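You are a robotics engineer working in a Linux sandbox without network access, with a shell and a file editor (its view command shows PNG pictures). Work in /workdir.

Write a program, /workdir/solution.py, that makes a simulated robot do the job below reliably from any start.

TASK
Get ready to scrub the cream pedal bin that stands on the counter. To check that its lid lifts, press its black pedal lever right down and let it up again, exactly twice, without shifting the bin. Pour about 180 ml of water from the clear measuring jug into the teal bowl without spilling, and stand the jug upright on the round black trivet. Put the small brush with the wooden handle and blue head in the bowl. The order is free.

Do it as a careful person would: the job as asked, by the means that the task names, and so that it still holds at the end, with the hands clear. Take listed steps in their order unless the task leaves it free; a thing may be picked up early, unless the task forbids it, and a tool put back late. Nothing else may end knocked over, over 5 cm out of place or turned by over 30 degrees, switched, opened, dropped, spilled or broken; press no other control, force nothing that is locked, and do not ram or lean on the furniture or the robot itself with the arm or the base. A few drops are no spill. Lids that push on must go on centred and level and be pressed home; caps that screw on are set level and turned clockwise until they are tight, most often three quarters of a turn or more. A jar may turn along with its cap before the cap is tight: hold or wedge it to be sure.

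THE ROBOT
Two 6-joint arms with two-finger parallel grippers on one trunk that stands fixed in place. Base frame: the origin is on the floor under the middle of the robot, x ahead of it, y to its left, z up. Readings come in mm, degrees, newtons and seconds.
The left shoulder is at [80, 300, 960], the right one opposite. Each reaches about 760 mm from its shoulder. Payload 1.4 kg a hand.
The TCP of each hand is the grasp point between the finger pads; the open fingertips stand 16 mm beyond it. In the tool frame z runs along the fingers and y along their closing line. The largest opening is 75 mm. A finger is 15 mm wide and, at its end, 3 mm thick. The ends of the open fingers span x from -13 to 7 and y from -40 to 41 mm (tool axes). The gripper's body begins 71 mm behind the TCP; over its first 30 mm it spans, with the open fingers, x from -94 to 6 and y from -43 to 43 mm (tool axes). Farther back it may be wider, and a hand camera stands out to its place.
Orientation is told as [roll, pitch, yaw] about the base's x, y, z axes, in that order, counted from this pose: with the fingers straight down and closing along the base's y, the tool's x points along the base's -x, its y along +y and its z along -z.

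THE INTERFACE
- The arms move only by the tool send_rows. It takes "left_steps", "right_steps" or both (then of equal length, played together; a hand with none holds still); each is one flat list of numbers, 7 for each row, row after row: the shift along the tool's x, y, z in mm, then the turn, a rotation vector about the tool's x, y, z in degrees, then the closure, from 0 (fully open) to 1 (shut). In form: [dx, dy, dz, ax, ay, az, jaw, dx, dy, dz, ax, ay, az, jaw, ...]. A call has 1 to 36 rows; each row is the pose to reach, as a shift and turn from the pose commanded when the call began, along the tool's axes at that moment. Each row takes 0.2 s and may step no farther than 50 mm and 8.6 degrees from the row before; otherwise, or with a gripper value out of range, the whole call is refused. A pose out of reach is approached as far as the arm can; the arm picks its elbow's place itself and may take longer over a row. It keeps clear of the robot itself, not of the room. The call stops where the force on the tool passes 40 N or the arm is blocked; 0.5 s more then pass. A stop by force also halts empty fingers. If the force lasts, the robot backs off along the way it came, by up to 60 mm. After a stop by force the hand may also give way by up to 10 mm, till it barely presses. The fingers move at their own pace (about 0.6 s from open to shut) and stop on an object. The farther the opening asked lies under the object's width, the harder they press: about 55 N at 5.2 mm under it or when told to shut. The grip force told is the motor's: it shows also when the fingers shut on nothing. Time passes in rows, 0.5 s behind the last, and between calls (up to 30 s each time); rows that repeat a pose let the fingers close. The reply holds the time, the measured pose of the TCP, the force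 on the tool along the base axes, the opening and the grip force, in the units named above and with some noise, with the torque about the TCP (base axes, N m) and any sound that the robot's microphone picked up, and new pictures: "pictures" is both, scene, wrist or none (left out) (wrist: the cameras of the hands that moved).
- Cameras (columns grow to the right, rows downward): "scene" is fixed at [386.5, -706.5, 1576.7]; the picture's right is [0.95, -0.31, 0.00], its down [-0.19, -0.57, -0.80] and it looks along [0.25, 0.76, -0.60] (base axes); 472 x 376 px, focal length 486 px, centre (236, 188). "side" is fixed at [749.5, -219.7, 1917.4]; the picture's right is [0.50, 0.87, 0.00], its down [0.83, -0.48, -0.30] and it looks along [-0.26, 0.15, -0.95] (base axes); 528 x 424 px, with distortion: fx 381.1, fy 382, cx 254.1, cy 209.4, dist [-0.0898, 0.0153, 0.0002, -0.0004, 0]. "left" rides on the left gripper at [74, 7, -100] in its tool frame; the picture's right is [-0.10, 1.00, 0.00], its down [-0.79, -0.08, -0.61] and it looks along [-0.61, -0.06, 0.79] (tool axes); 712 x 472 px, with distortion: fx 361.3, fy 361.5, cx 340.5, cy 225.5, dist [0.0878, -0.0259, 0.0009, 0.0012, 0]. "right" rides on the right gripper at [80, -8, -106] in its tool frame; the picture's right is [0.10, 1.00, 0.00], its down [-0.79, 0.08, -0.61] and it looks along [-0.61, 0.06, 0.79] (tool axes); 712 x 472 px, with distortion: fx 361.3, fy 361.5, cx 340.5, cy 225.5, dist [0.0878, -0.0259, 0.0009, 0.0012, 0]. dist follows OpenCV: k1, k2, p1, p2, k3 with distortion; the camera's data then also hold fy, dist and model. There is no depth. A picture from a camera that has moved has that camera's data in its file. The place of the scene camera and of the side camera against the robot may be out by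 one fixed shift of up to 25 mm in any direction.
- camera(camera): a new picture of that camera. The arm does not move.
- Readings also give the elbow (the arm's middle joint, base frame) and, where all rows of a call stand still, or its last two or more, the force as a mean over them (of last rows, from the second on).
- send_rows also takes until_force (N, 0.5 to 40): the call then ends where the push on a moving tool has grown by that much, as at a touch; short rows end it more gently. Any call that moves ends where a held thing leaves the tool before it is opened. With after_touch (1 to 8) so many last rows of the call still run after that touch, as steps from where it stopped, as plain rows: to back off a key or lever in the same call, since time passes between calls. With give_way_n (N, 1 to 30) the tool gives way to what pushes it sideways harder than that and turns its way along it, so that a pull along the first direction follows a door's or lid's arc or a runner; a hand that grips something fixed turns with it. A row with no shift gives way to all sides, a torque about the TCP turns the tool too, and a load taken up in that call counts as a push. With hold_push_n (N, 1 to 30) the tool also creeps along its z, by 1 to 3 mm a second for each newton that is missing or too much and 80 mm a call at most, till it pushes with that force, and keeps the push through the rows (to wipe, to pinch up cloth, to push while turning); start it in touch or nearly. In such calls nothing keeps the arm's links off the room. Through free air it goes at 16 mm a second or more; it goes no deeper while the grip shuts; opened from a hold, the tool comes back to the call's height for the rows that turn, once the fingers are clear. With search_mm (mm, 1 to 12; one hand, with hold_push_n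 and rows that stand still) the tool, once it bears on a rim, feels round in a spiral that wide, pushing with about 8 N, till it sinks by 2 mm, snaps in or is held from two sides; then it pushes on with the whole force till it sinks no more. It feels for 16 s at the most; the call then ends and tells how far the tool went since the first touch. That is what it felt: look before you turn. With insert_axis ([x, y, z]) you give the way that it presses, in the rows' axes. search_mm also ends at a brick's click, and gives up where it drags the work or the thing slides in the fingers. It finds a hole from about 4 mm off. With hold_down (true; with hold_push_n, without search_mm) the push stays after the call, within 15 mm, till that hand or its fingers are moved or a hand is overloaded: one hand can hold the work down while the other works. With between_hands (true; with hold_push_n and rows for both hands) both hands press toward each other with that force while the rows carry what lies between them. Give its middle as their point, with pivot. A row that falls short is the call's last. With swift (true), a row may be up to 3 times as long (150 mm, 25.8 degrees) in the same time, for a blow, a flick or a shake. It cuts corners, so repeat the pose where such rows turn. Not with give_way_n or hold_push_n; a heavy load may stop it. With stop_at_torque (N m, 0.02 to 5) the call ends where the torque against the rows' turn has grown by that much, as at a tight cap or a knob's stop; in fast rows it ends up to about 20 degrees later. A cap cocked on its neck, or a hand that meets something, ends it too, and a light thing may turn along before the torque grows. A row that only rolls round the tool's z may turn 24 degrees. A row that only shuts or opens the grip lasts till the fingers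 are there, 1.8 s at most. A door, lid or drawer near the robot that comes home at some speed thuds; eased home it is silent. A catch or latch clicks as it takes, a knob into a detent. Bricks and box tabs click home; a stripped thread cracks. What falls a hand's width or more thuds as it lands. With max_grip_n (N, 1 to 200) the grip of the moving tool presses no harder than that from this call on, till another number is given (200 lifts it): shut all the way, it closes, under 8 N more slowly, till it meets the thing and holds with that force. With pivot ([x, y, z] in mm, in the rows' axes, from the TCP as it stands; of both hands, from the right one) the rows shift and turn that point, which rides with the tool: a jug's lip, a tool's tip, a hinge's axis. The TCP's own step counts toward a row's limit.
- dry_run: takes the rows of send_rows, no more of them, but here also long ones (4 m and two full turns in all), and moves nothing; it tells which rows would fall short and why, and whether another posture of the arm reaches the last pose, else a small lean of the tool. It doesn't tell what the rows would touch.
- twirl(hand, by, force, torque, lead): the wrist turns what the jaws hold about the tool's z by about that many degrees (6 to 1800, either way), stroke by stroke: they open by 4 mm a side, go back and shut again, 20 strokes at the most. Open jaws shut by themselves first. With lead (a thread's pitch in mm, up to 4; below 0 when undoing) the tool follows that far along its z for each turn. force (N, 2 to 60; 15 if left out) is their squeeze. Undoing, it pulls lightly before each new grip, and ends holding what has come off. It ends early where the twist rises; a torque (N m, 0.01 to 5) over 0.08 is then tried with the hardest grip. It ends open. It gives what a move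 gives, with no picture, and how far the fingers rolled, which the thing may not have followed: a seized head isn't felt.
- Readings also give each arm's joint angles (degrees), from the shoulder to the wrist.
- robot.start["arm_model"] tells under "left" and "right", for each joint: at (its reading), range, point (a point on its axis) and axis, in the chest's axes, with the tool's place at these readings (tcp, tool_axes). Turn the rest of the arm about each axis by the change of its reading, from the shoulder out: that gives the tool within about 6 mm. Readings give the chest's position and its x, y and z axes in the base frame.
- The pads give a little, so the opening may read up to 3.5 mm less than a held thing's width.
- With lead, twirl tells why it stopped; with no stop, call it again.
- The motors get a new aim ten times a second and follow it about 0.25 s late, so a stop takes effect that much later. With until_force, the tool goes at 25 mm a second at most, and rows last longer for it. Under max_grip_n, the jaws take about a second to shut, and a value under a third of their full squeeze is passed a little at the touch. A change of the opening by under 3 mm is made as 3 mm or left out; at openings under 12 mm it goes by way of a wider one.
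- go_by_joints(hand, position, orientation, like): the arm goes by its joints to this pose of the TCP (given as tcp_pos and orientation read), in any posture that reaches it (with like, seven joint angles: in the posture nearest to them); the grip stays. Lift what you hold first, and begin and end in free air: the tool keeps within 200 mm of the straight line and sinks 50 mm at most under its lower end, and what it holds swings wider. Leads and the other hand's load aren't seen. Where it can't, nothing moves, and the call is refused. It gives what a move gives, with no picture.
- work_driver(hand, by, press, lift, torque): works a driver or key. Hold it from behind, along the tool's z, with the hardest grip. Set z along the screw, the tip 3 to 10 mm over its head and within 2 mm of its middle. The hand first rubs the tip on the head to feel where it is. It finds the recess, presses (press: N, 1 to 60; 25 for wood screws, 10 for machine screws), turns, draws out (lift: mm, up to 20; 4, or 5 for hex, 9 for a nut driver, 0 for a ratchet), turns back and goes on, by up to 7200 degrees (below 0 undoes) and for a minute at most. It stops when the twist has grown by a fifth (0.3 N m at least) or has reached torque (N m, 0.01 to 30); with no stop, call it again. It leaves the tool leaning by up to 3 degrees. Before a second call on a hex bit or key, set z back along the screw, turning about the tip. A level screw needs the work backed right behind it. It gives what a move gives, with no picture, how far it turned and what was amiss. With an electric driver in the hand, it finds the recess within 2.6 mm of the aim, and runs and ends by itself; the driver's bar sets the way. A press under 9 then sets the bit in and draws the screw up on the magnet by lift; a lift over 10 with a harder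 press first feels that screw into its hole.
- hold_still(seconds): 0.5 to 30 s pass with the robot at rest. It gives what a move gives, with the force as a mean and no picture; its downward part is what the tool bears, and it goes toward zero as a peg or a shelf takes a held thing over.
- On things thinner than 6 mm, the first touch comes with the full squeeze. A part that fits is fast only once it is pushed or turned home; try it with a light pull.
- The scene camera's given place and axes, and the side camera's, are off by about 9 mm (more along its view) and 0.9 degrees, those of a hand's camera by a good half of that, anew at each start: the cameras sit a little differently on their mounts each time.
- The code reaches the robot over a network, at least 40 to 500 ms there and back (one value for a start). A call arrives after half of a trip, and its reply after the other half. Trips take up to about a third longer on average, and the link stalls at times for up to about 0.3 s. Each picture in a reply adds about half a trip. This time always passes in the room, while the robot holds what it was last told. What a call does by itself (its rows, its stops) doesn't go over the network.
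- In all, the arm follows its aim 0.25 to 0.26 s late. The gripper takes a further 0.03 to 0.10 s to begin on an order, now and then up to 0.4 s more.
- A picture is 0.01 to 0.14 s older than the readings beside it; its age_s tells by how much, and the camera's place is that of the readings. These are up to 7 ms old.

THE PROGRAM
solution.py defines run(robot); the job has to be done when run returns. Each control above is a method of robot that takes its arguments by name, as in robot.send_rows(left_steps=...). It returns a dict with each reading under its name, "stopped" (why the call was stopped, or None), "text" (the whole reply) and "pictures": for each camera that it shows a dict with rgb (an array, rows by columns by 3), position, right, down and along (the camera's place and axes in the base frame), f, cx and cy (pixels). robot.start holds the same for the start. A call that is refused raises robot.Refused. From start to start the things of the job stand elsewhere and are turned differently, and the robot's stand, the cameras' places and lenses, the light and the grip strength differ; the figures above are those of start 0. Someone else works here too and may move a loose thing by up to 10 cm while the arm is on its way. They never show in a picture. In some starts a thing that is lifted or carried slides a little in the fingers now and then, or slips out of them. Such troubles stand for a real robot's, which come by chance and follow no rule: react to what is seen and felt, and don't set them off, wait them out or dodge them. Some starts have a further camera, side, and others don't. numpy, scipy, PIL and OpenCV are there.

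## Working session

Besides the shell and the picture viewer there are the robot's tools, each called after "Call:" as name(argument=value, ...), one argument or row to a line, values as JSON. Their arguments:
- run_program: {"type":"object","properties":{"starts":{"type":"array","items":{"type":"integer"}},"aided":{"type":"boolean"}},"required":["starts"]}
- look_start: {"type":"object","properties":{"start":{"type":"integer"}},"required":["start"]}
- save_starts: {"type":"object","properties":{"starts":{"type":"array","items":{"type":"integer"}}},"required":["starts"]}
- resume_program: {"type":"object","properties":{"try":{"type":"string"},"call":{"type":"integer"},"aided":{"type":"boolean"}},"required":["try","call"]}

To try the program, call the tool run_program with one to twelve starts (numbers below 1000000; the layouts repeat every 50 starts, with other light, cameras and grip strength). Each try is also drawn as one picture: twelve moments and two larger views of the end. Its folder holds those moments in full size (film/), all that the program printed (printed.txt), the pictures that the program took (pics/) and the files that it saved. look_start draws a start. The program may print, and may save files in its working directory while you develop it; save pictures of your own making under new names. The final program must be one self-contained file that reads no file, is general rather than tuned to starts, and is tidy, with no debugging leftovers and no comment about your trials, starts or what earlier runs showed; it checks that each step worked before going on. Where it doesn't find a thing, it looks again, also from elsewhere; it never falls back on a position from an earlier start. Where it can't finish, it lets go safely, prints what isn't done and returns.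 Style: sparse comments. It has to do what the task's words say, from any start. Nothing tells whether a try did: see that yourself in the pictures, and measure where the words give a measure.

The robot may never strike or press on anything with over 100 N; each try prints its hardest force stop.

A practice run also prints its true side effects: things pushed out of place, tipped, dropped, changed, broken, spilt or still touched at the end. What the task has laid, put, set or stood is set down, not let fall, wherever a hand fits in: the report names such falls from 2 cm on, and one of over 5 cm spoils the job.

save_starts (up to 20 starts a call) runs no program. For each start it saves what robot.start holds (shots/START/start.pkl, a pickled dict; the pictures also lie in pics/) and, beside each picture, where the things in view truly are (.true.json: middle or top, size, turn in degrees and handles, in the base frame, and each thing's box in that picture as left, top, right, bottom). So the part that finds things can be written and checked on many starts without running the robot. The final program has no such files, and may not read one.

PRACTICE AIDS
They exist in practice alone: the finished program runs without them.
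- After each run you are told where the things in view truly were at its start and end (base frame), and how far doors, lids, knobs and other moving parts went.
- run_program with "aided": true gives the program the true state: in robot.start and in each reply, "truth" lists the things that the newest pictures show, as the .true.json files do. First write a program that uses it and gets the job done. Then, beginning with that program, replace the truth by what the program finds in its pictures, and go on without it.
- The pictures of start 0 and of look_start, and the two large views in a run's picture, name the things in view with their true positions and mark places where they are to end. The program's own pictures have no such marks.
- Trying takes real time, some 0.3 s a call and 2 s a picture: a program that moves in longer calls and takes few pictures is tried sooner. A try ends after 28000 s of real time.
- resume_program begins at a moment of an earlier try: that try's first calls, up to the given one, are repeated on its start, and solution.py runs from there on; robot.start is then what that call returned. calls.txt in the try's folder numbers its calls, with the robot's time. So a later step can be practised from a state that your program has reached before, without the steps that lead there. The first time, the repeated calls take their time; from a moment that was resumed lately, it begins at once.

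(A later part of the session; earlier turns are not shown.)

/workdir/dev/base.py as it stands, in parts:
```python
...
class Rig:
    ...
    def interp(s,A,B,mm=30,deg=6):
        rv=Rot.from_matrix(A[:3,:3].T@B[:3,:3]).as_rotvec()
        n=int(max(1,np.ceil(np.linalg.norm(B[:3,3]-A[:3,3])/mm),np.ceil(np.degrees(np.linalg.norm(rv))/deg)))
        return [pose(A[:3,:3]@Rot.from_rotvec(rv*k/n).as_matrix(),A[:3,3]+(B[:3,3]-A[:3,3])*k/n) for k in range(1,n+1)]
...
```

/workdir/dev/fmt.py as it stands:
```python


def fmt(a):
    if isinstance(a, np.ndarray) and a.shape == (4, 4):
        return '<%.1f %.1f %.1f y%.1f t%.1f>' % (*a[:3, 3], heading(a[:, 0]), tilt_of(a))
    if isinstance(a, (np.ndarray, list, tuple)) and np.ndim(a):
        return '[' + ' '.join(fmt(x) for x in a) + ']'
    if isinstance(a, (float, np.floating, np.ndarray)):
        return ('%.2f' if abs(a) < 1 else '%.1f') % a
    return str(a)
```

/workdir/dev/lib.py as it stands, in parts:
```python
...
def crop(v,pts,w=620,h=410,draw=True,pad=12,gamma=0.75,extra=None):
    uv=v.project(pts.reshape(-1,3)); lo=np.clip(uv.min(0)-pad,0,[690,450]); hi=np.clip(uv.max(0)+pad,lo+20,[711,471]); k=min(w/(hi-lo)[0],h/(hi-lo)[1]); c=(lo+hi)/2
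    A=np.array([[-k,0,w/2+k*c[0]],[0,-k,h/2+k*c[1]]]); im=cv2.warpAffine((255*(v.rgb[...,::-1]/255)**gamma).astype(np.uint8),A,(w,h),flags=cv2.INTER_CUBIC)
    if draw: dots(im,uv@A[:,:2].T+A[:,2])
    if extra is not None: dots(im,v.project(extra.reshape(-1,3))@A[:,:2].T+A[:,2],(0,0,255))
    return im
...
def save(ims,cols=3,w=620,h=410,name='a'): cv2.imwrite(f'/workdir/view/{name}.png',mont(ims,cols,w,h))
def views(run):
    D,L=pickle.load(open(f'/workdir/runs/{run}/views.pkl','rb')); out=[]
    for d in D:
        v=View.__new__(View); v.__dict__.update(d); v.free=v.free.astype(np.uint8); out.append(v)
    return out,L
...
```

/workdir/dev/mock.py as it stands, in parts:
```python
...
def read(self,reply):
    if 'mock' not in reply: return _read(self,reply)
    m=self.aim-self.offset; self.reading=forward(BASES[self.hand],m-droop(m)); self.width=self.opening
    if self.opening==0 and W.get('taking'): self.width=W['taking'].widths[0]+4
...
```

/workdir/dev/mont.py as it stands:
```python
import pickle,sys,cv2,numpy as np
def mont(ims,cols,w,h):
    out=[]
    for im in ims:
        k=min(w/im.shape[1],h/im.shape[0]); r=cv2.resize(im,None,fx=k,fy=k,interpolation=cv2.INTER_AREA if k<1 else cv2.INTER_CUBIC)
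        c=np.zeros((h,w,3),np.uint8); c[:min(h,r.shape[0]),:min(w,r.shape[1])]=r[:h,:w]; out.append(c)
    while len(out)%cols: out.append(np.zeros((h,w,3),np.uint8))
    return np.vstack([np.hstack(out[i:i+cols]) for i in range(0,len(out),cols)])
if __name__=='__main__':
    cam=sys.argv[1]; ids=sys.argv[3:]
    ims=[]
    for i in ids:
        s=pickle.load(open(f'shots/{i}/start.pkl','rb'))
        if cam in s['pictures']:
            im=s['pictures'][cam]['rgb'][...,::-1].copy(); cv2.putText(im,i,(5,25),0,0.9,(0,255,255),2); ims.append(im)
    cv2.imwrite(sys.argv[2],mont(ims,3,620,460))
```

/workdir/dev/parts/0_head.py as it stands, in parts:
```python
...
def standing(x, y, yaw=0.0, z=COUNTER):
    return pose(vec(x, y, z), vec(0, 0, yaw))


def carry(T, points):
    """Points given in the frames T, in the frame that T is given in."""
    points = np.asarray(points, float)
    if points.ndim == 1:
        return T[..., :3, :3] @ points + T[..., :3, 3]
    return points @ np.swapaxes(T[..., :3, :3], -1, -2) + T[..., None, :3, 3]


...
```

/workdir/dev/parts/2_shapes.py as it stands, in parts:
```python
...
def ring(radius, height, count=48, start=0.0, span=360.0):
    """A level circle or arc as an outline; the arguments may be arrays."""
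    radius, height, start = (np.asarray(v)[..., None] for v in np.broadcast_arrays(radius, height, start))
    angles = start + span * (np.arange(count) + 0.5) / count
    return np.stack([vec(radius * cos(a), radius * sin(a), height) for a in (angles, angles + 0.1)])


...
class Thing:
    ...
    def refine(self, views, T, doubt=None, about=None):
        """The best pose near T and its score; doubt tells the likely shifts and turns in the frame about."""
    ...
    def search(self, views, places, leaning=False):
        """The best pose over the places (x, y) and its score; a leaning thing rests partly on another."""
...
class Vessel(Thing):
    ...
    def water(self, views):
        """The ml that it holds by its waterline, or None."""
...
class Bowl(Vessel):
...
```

Call:
resume_program(
  try="032_start105",
  call=108,
  aided=true,
)

```text
start 105: the program ran to its end; ended at 581 s after 160 calls; force stops 0; side effects: none; picture: runs/033_start105/film.png
truly, at the start (base frame, mm): pedal middle [570.0, 250.0, 954.0], turned to -0.0 degrees (shut 0.0, open 6.0); measuring jug middle [735.0, -267.0, 987.0], turned 97.0 degrees; teal bowl middle [630.0, 30.0, 949.0], turned -90.0 degrees; trivet top [560.0, -190.0, 933.0], turned -90.0 degrees; pastry brush middle [550.0, -48.0, 921.0], turned 0.0 degrees; trivet middle [560.0, -190.0, 924.0], turned -90.0 degrees; pedal bin middle [720.0, 250.0, 1087.0], turned -90.0 degrees; mushroom gills middle [571.0, -524.0, 940.0], turned -90.0 degrees; mushroom gills middle [563.0, -534.0, 940.0], turned -90.0 degrees; mushroom gills middle [590.0, -521.0, 940.0], turned -90.0 degrees; mushroom gills middle [562.0, -556.0, 940.0], turned -90.0 degrees; front right burner knob middle [574.0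, 620.0, 848.0], turned to 0.0 degrees (shut 0.0, open 190.0); mushroom gills middle [609.0, -524.0, 940.0], turned -90.0 degrees; mushroom gills middle [566.0, -572.0, 940.0], turned -90.0 degrees; portobello mushroom middle [590.0, -550.0, 933.0], turned -90.0 degrees; mushroom stem middle [590.0, -550.0, 951.0], turned -90.0 degrees
truly, at the end (base frame, mm): pedal middle [570.0, 250.0, 954.0], turned to -0.0 degrees (shut 0.0, open 6.0); measuring jug middle [554.0, -188.0, 1005.0], turned 141.0 degrees; teal bowl middle [631.0, 30.0, 949.0], turned -90.0 degrees; trivet top [560.0, -190.0, 933.0], turned -90.0 degrees; pastry brush middle [584.0, 59.0, 977.0], turned -30.0 degrees; mushroom gills middle [563.0, -534.0, 940.0], turned -90.0 degrees; mushroom gills middle [562.0, -556.0, 940.0], turned -90.0 degrees; mushroom gills middle [571.0, -524.0, 940.0], turned -90.0 degrees; mushroom gills middle [566.0, -572.0, 940.0], turned -90.0 degrees; mushroom gills middle [590.0, -521.0, 940.0], turned -90.0 degrees; mushroom stem middle [590.0, -550.0, 951.0], turned -90.0 degrees; mushroom gills middle [578.0, -578.0, 940.0], turned -90.0 degrees; portobello mushroom middle [590.0, -550.0, 933.0], turned -90.0 degrees; mushroom gills middle [609.0, -524.0, 940.0], turned -90.0 degrees; mushroom gills middle [602.0, -578.0, 940.0], turned -90.0 degrees; mushroom gills middle [617.0, -534.0, 940.0], turned -90.0 degrees
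truly, parts that move: pedal turns from 0 (shut) to 6 (open) degrees: -0 at the start, -0 to 6.5 on the way, -0 at the end; front right burner knob turns from 0 (shut) to 190 (open) degrees: 0 at the start, 0 to 0 on the way, 0 at the end; pedal bin lid turns from 0 (shut) to 94 (open) degrees: -0 at the start, -0 to -0 on the way, -0 at the end; top kitchen unit drawer slides from 0 (shut) to 635 (open) mm: 0 at the start, 0 to 0 on the way, 0 at the end; second kitchen unit drawer slides from 0 (shut) to 635 (open) mm: 0 at the start, 0 to 0 on the way, 0 at the end
```

```bash
cd /workdir; grep -vE "relocate|route" runs/033_start105/notes.txt | cut -c1-170
```

```text
8/-1 STEP pouring 180 ml into the bowl 
8/-1 look_at bowl left 0.50 -40.0 28.0 1.4 17.0 
10/0 look_at bowl left 0.43 -30.0 28.0 2.1 17.0 
12/1 find bowl <633.1 26.4 914.3 y-0.0 t0.0> 0.38 [0.48 0.46 0.26 0.31] TRUE<631 30 949 y-90 t0>
12/1 look_at jug left 0.85 -60.0 21.0 1.4 17.0 
14/2 look_at jug right 0.77 20.0 21.0 1.4 17.0 
16/3 leaning jug <551.1 -89.2 931.1 y-79.8 t7.7> 0.32 0.17 TRUE<549 -78 928 y-80 t8>
16/3 find jug <551.1 -89.2 931.1 y-79.8 t7.7> 0.32 [0.41 0.20 0.56 0.31 0.00 0.81 -0.05] TRUE<549 -78 928 y-80 t8>
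16/3 look_at jug left 1.0 -20.0 21.0 0.90 17.0 
18/4 look_at jug right 1.0 70.0 21.0 1.1 6.0 
20/5 find jug <551.1 -89.4 931.7 y-80.3 t8.1> 0.35 [0.36 0.20 0.56 0.29 -0.04 1.1 -0.01] TRUE<549 -78 928 y-80 t8>
20/5 take_jug [-8.3 -136.0 29.3 -138.6] 
24/6 confirm jug <553.0 -91.3 931.4 y-79.4 t9.5> 0.37 3.2 [0.50 0.24 0.00 0.33 0.29 1.3 -0.04] TRUE<549 -78 928 y-80 t8>
24/6 approach jug <550.8 -89.3 931.6 y-81.3 t8.8> TRUE<549 -78 928 y-80 t8>
26/7 confirm jug <551.5 -88.8 931.7 y-80.4 t8.7> 0.35 1.6 [0.41 0.17 0.34 0.43 0.07 1.1 -0.06] TRUE<549 -78 928 y-80 t8>
26/7 approach jug <552.0 -89.3 931.5 y-80.0 t8.7> TRUE<549 -78 928 y-80 t8>
30/7 gripped jug 9.6 <-94.8 -9.0 84.0 y-88.6 t111.4> TRUE<549 -80 929 y-80 t8>
32/8 hold jug <547.4 -91.7 961.4 y-81.3 t7.9> 0.30 0.28 [-0.64 4.1 -2.5] [3.0 -0.42 -0.49] TRUE<537 -85 959 y-80 t7>
32/8 pour <-0.0 -0.0 0.0 y-40.0 t0.0> 34.9 
32/8 look_at bowl left 1.0 -40.0 14.0 2.1 17.0 
34/9 confirm bowl <636.3 23.6 913.7 y0.0 t0.0> 0.37 4.3 [0.47 0.40 0.29 0.32] TRUE<631 30 949 y-90 t0>
36/10 hold jug <512.8 135.1 950.3 y-39.9 t3.8> 0.32 0.31 [-0.98 1.3 -4.6] [3.9 -0.45 0.19] TRUE<505 129 951 y-39 t1>
36/10 look_at bowl left 0.14 -50.0 14.0 2.1 17.0 
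38/11 confirm bowl <636.2 22.6 913.7 y0.0 t0.0> 0.26 0.99 [0.42 0.24 0.05 0.33] TRUE<631 30 949 y-90 t0>
57/12 hold jug <499.7 144.3 995.9 y-38.3 t51.9> 0.39 0.37 [0.74 1.3 -6.6] [1.3 -0.02 1.3] TRUE<531 108 1053 y142 t52>
57/12 look_at bowl left 0.14 -50.0 14.0 2.1 17.0 
58/13 confirm bowl <629.8 26.9 914.2 y-0.0 t0.0> 0.19 7.3 [0.25 0.21 0.07 0.24] TRUE<631 30 949 y-90 t0>
58/13 confirm bowl <625.5 31.1 916.0 y-0.0 t0.0> 0.20 13.4 WIDE TRUE<631 30 949 y-90 t0>
61/13 tilt jug <505.1 134.0 1026.9 y-42.4 t72.0> <504.1 134.5 1029.9 y-40.0 t71.9> 156.1 106.9 TRUE<545 104 1059 y154 t72>
62/14 tilt jug TRUE<545 104 1059 y154 t72>
64/14 tilt jug <506.1 132.6 1031.7 y-41.7 t73.8> <505.1 133.6 1034.5 y-40.0 t74.2> 175.4 87.6 TRUE<546 102 1063 y156 t73>
65/15 tilt jug TRUE<546 102 1063 y156 t73>
68/15 STEP standing the jug on the trivet 
68/15 stand <9.0 0.0 933.0 y-30.0 t0.0> 49.7 
71/16 hold jug <571.7 -186.0 944.0 y-27.2 t2.0> 0.35 0.15 [-0.32 5.8 -19.6] [-1.5 -0.48 3.2] TRUE<570 -191 950 y-26 t8>
71/16 SLID 
72/16 look_at trivet left 0.79 -60.0 21.0 1.1 17.0 
74/17 look_at trivet left 0.79 -20.0 21.0 1.4 17.0 
76/18 find trivet <561.0 -192.2 914.5 y89.2 t0.0> 0.45 [0.93 -0.17 0.65 0.91 -0.05] TRUE<560 -190 924 y-90 t0>
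77/19 hold jug <572.9 -188.2 971.4 y-27.4 t1.4> 0.37 0.37 [0.16 8.3 -16.7] [-2.7 0.15 3.0] TRUE<569 -195 974 y-26 t6>
80/19 put jug <570.0 -192.2 933.0 y-30.0 t0.0> <570.9 -192.0 930.5 y-30.0 t0.3> TRUE<570 -194 938 y-25 t5>
84/20 look_at jug left 1.0 -30.0 21.0 1.1 17.0 
86/21 look_at jug right 0.92 50.0 21.0 1.1 17.0 
88/22 find jug <566.1 -199.4 933.0 y-38.7 t0.0> 0.36 [0.33 0.21 0.58 0.30 -0.04 0.99 0.18] TRUE<567 -198 933 y-39 t0>
88/22 water jug 97.1 15.2 0.28 0.14 1.1 
88/22 left in jug 97.1 87.6 
88/22 STEP getting the bowl's level to 180 ml 
88/22 look_at bowl left 1.0 0.00 21.0 1.1 17.0 
90/23 look_at bowl left 1.0 -40.0 28.0 1.4 17.0 
92/24 find bowl <631.5 28.0 916.6 y-0.0 t0.0> 0.37 [0.41 0.46 0.27 0.33] TRUE<631 30 949 y-90 t0>
92/24 water bowl 158.6 27.4 0.46 0.16 1.1 
92/24 STEP putting the brush in the bowl 
92/24 look_at bowl left 1.0 -30.0 28.0 1.1 17.0 
94/25 look_at bowl left 1.0 0.00 21.0 1.1 17.0 
96/26 find bowl <631.5 28.1 916.5 y-0.0 t0.0> 0.38 [0.43 0.47 0.27 0.33] TRUE<631 30 949 y-90 t0>
96/26 look_at brush left 1.0 0.00 28.0 1.1 17.0 
98/27 look_at brush left 0.79 -50.0 35.0 1.1 17.0 
100/28 find brush <623.7 -50.5 914.9 y-0.3 t0.0> 0.41 [0.19 0.34 0.55 0.53] TRUE<624 -48 916 y0 t0>
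100/28 take_brush left 35.2 [-135.0 0.00 55.0] 
106/29 confirm brush <623.2 -50.8 914.5 y-0.4 t0.0> 0.40 0.70 [0.20 0.36 0.54 0.51] TRUE<624 -48 916 y0 t0>
106/29 approach brush <623.9 -51.0 914.4 y-0.4 t0.0> TRUE<624 -48 916 y0 t0>
109/30 confirm brush <621.9 -50.7 914.3 y-0.4 t0.0> 0.32 2.0 [0.21 0.35 0.36 0.34] TRUE<624 -48 916 y0 t0>
109/30 approach brush <624.2 -50.8 914.1 y-0.4 t0.0> TRUE<624 -48 916 y0 t0>
113/30 gripped brush 16.0 <-144.4 1.3 15.7 y179.8 t124.5> TRUE<624 -48 916 y-1 t0>
114/30 STOPPED stopped in row 10 (left hand): the held thing left the tool; the commanded pose is now the measured one 
115/30 TROUBLE stopped in row 10 (left hand): the held thing left the tool; the commanded pose is now the measured one 
118/30 STEP putting the brush in the bowl 
118/30 look_at bowl left 1.0 -30.0 28.0 1.1 17.0 
120/31 look_at bowl left 1.0 0.00 21.0 1.1 17.0 
122/32 find bowl <632.7 26.9 914.9 y0.0 t0.0> 0.39 [0.45 0.50 0.30 0.33] TRUE<631 30 949 y-90 t0>
122/32 look_at brush left 1.0 -40.0 35.0 1.1 17.0 
124/33 look_at brush left 1.0 0.00 21.0 1.1 17.0 
126/34 find brush <617.6 -76.7 914.8 y-11.1 t0.0> 0.41 [0.21 0.35 0.55 0.53] TRUE<618 -74 916 y-11 t0>
126/34 take_brush left 35.4 [-135.0 0.00 55.0] 
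130/35 confirm brush <616.8 -76.2 914.5 y-11.0 t0.0> 0.39 0.96 [0.20 0.36 0.52 0.48] TRUE<618 -74 916 y-11 t0>
130/35 approach brush <617.9 -76.3 914.2 y-11.0 t0.0> TRUE<618 -74 916 y-11 t0>
133/36 confirm brush <617.5 -76.2 914.1 y-11.0 t0.0> 0.32 0.50 [0.19 0.35 0.39 0.36] TRUE<618 -74 916 y-11 t0>
133/36 approach brush <618.4 -76.5 913.9 y-11.0 t0.0> TRUE<618 -74 916 y-11 t0>
137/36 gripped brush 16.0 <-143.7 1.3 15.6 y179.9 t124.3> TRUE<618 -74 916 y-12 t0>
138/36 lift 14.0 
139/37 hold brush <656.6 -91.2 990.4 y-16.0 t1.1> 0.30 0.29 [12.8 0.40 2.0] [0.56 -2.4 2.0] TRUE<641 -92 983 y-19 t2>
139/37 lay -30 33.8 
142/38 hold brush <665.5 17.1 1007.8 y-27.2 t1.4> 0.32 0 [11.8 0.24 0.70] [1.5 -1.9 2.5] TRUE<649 20 1004 y-30 t1>
142/38 SLID 
147/39 confirm bowl <633.3 26.7 915.5 y-0.0 t0.0> 0.38 0.83 [0.38 0.48 0.30 0.34] TRUE<631 30 949 y-90 t0>
150/39 put brush <651.9 16.0 947.9 y-30.0 t19.3> <654.2 14.7 948.4 y-30.0 t18.8> TRUE<645 24 948 y-30 t21>
154/40 look_at brush left 0.57 -30.0 28.0 1.1 17.0 
156/41 look_at brush right 0.57 50.0 28.0 1.4 17.0 
158/42 in bowl brush <638.5 24.5 936.8 y-30.6 t28.7> 0.31 [0.22 0.34 0.31 0.39] [25.7 -14.3 8.4] TRUE<640 27 936 y-30 t29>
158/42 STEP clearing the hands 
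160/42 cpu 63 time 580.8 
```

```bash
cd /workdir/dev; cat > vol.py <<'E'
import re,sys,glob,os
for d in sorted(sum((glob.glob('/workdir/runs/'+a+'*') for a in sys.argv[1:]),[])):
    try: N=open(d+'/notes.txt').read()
    except Exception: continue
    j=[float(x) for x in re.findall(r'\d water jug (\S+)',N)]; b=[float(x) for x in re.findall(r'\d water bowl (\S+)',N)]
    t=re.findall(r'tilt jug <.*? y(\S+) t(\S+)> <.*?> (\S+) (\S+)(?: TRUE<.* t(\d+)>)?',N); c=re.findall(r'calibrate \[.*?\] \[(.*?)\]',N)
    if not t or len(j)<2: continue
    print(os.path.basename(d),'yaw',t[-1][0],'tilt',t[-1][1],t[-1][4],'fill %.0f'%j[0],'pred',t[-1][2],'jugdiff %.0f'%(j[0]-j[-1]),'bowl',*['%.0f'%x for x in b],'res %.0f'%(j[0]-j[-1]-float(t[-1][2])),'roll',c[0].split()[5], N.count('SLID'))
E
python vol.py 02[7-9] 03
```

```text
028_start17 yaw 112.1 tilt 75.3 76 fill 257 pred 179.6 jugdiff 187 bowl 182 res 7 roll 2.7 0
028_start26 yaw 110.1 tilt 71.3 72 fill 301 pred 178.5 jugdiff 188 bowl 195 res 10 roll -3.9 0
028_start58 yaw -32.4 tilt 73.0 73 fill 281 pred 180.5 jugdiff 177 bowl 175 res -3 roll -0.36 0
028_start77 yaw 133.1 tilt 77.4 78 fill 238 pred 180.1 jugdiff 179 bowl 184 res -1 roll -2.2 0
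029_start54 yaw 121.8 tilt 74.3 75 fill 266 pred 178.8 jugdiff 182 bowl 188 res 3 roll -0.99 0
029_start59 yaw 120.9 tilt 77.6 78 fill 235 pred 179.9 jugdiff 176 bowl 187 res -3 roll -0.81 0
030_start50 yaw 111.0 tilt 74.7 75 fill 262 pred 178.6 jugdiff 189 bowl 191 res 10 roll -3.4 0
030_start51 yaw 111.8 tilt 72.2 72 fill 290 pred 178.8 jugdiff 184 bowl 192 res 5 roll -3.2 2
030_start53 yaw 111.6 tilt 73.0 74 fill 285 pred 183.9 jugdiff 193 bowl 197 res 9 roll 3.9 1
030_start56 yaw 110.9 tilt 77.5 78 fill 232 pred 175.8 jugdiff 174 bowl 178 res -2 roll 0.95 0
030_start57 yaw 131.3 tilt 77.3 78 fill 239 pred 180.9 jugdiff 180 bowl 181 res -1 roll 3.5 0
030_start60 yaw 131.0 tilt 73.0 74 fill 281 pred 180.1 jugdiff 185 bowl 187 res 5 roll 1.1 0
031_start61 yaw 121.3 tilt 75.8 76 fill 252 pred 183.8 jugdiff 180 bowl 183 res -4 roll 2.0 0
031_start62 yaw 120.9 tilt 71.5 72 fill 294 pred 181.2 jugdiff 183 bowl 189 res 2 roll -3.0 1
031_start63 yaw 110.0 tilt 70.5 71 fill 303 pred 178.0 jugdiff 175 bowl 176 res -3 roll -3.5 0
031_start64 yaw 132.9 tilt 76.6 78 fill 242 pred 181.3 jugdiff 180 bowl 182 res -1 roll -1.4 0
031_start65 yaw 110.9 tilt 72.6 73 fill 278 pred 178.3 jugdiff 179 bowl 186 res 1 roll -0.02 0
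031_start66 yaw 132.5 tilt 74.1 75 fill 270 pred 185.3 jugdiff 186 bowl 184 res 1 roll -2.2 0
031_start68 yaw 132.1 tilt 73.0 74 fill 279 pred 184.0 jugdiff 182 bowl 182 res -2 roll -0.55 1
031_start69 yaw 133.8 tilt 76.1 77 fill 248 pred 183.6 jugdiff 182 bowl 186 res -1 roll -1.5 1
032_start108 yaw -30.4 tilt 70.9 71 fill 303 pred 182.6 jugdiff 175 bowl 167 res -7 roll -0.28 2
032_start118 yaw 135.2 tilt 76.3 77 fill 246 pred 182.1 jugdiff 182 bowl 183 res 0 roll -0.59 0
032_start124 yaw 111.3 tilt 71.9 73 fill 290 pred 181.3 jugdiff 188 bowl 191 res 7 roll -5.5 1
032_start70 yaw 121.9 tilt 76.8 77 fill 241 pred 182.3 jugdiff 179 bowl 181 res -4 roll -3.8 0
032_start71 yaw 112.3 tilt 74.5 75 fill 262 pred 181.5 jugdiff 185 bowl 184 res 4 roll -0.60 0
032_start72 yaw 121.4 tilt 72.1 73 fill 292 pred 185.4 jugdiff 190 bowl 193 res 5 roll -4.5 0
032_start73 yaw 132.8 tilt 75.4 76 fill 252 pred 180.5 jugdiff 181 bowl 181 res 1 roll -1.5 2
```

```bash
cd /workdir/dev; cat > t61.py <<'E'
from lib import *
ims=[]
for run,idx,T,h in (('033_start105',(23,24),standing(631.5,28,0,916.6),27.4),('032_start108',(67,68),standing(532.1,23.3,0,915.6),28.2),('032_start71',None,None,None)):
    V,L=views(run)
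    if idx is None:
        import re; N=open(f'/workdir/runs/{run}/notes.txt').read(); m=re.search(r'\d+/(\d+) find bowl <(\S+) (\S+) (\S+).*\n.*water bowl \S+ (\S+)',N); idx=int(m[1])-1,int(m[1]); T=standing(float(m[2]),float(m[3]),0,float(m[4])); h=float(m[5])
    for i in idx:
        b=Bowl(); b.T=T; print(run,i,b.water([V[i]])); t=b.refine([V[i]],T)[0]; print(fmt(t),fmt(V[i].eye))
        ims.append(crop(V[i],carry(t,np.r_[ring(90,0,12)[0],ring(85,66,12)[0]]),520,380,draw=False,gamma=1,extra=carry(t,ring(np.interp(h,Bowl.HEIGHTS,Bowl.RADII),h,10)[0])))
save(ims,3,520,380)
E
python t61.py
```

```text
water bowl 157.6 27.3 0.42 0.14 0.61
033_start105 23 157.5625000000017
<633.1 28.2 915.7 y-0.0 t0.0> [378.8 24.1 1072.3]
water bowl 158.6 27.4 0.42 0.16 0.63
033_start105 24 158.6250000000017
<632.5 26.7 914.6 y-0.0 t0.0> [409.4 215.0 1129.5]
water bowl 166.2 28.1 0.50 0.18 0.69
032_start108 67 166.21666666666877
<533.1 22.0 913.4 y-0.0 t0.0> [363.7 165.8 1132.7]
water bowl 169.9 28.4 0.53 0.19 0.64
032_start108 68 169.8666666666688
<534.2 23.9 913.8 y-0.0 t0.0> [296.0 -16.6 1105.2]
water bowl 183.3 29.5 0.40 0.14 0.63
032_start71 35 183.25000000000233
<616.6 31.5 914.2 y0.0 t0.0> [430.7 185.4 1100.6]
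water bowl 185.7 29.7 0.50 0.20 0.63
032_start71 36 185.6833333333357
<619.1 32.4 913.8 y-0.0 t0.0> [373.3 30.8 1105.3]
```

View /workdir/view/a.png

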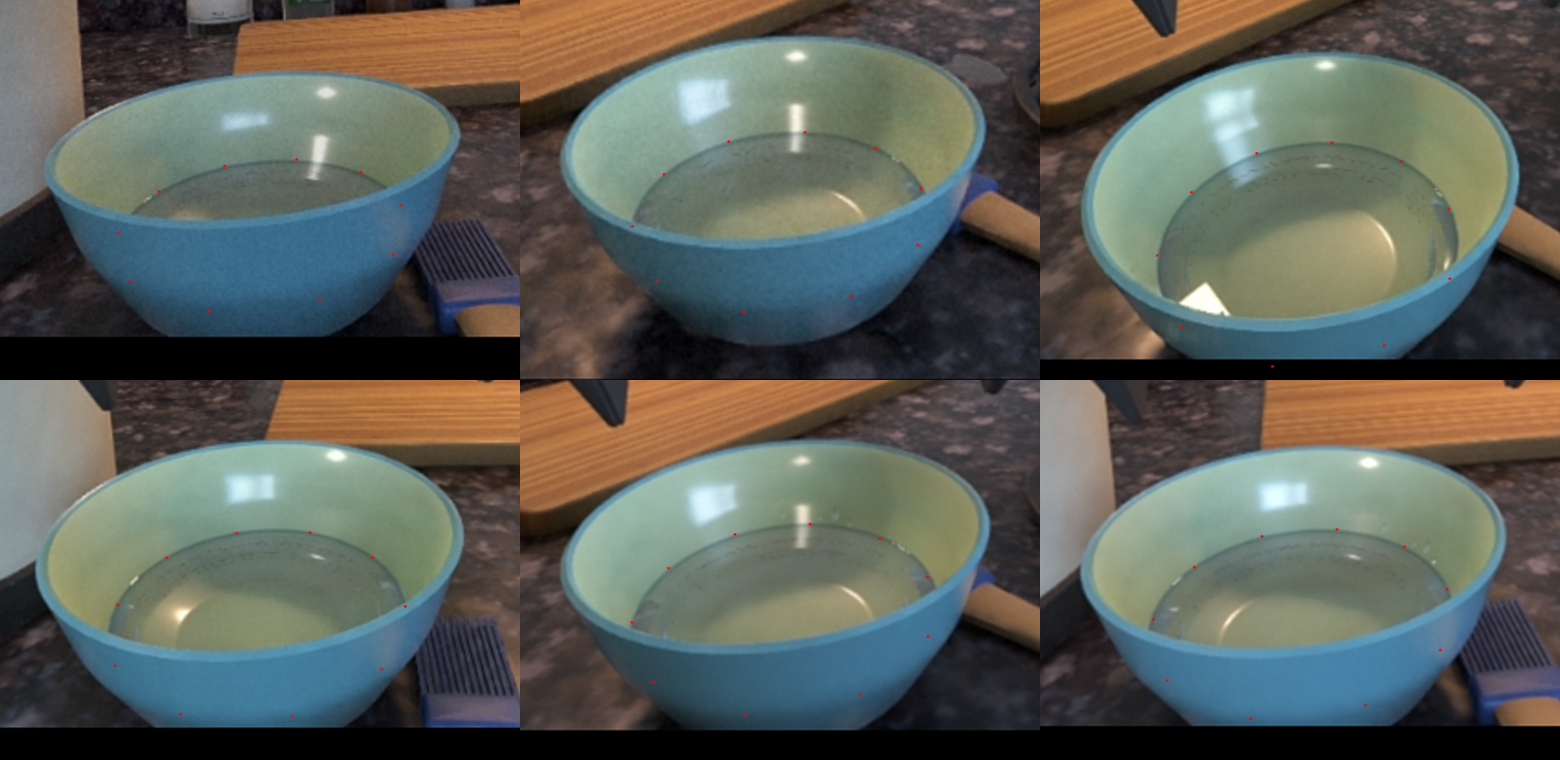

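```bash
cd /workdir/dev; cat > t61.py <<'E'
from lib import *
ims=[]
for run,idx,T in (('033_start105',(0,4,9,17,21,24),standing(631.5,28,0)),('032_start108',(33,67,69),standing(532.1,23.3,0))):
    V,L=views(run)
    for i in idx:
        ims.append(crop(V[i],carry(T,np.r_[ring(170,0,12)[0]+(20,-50,0),ring(85,66,12)[0]]),520,380,draw=False,gamma=.7))
save(ims,3,520,380)
E
python t61.py
```

```text
(no output)
```

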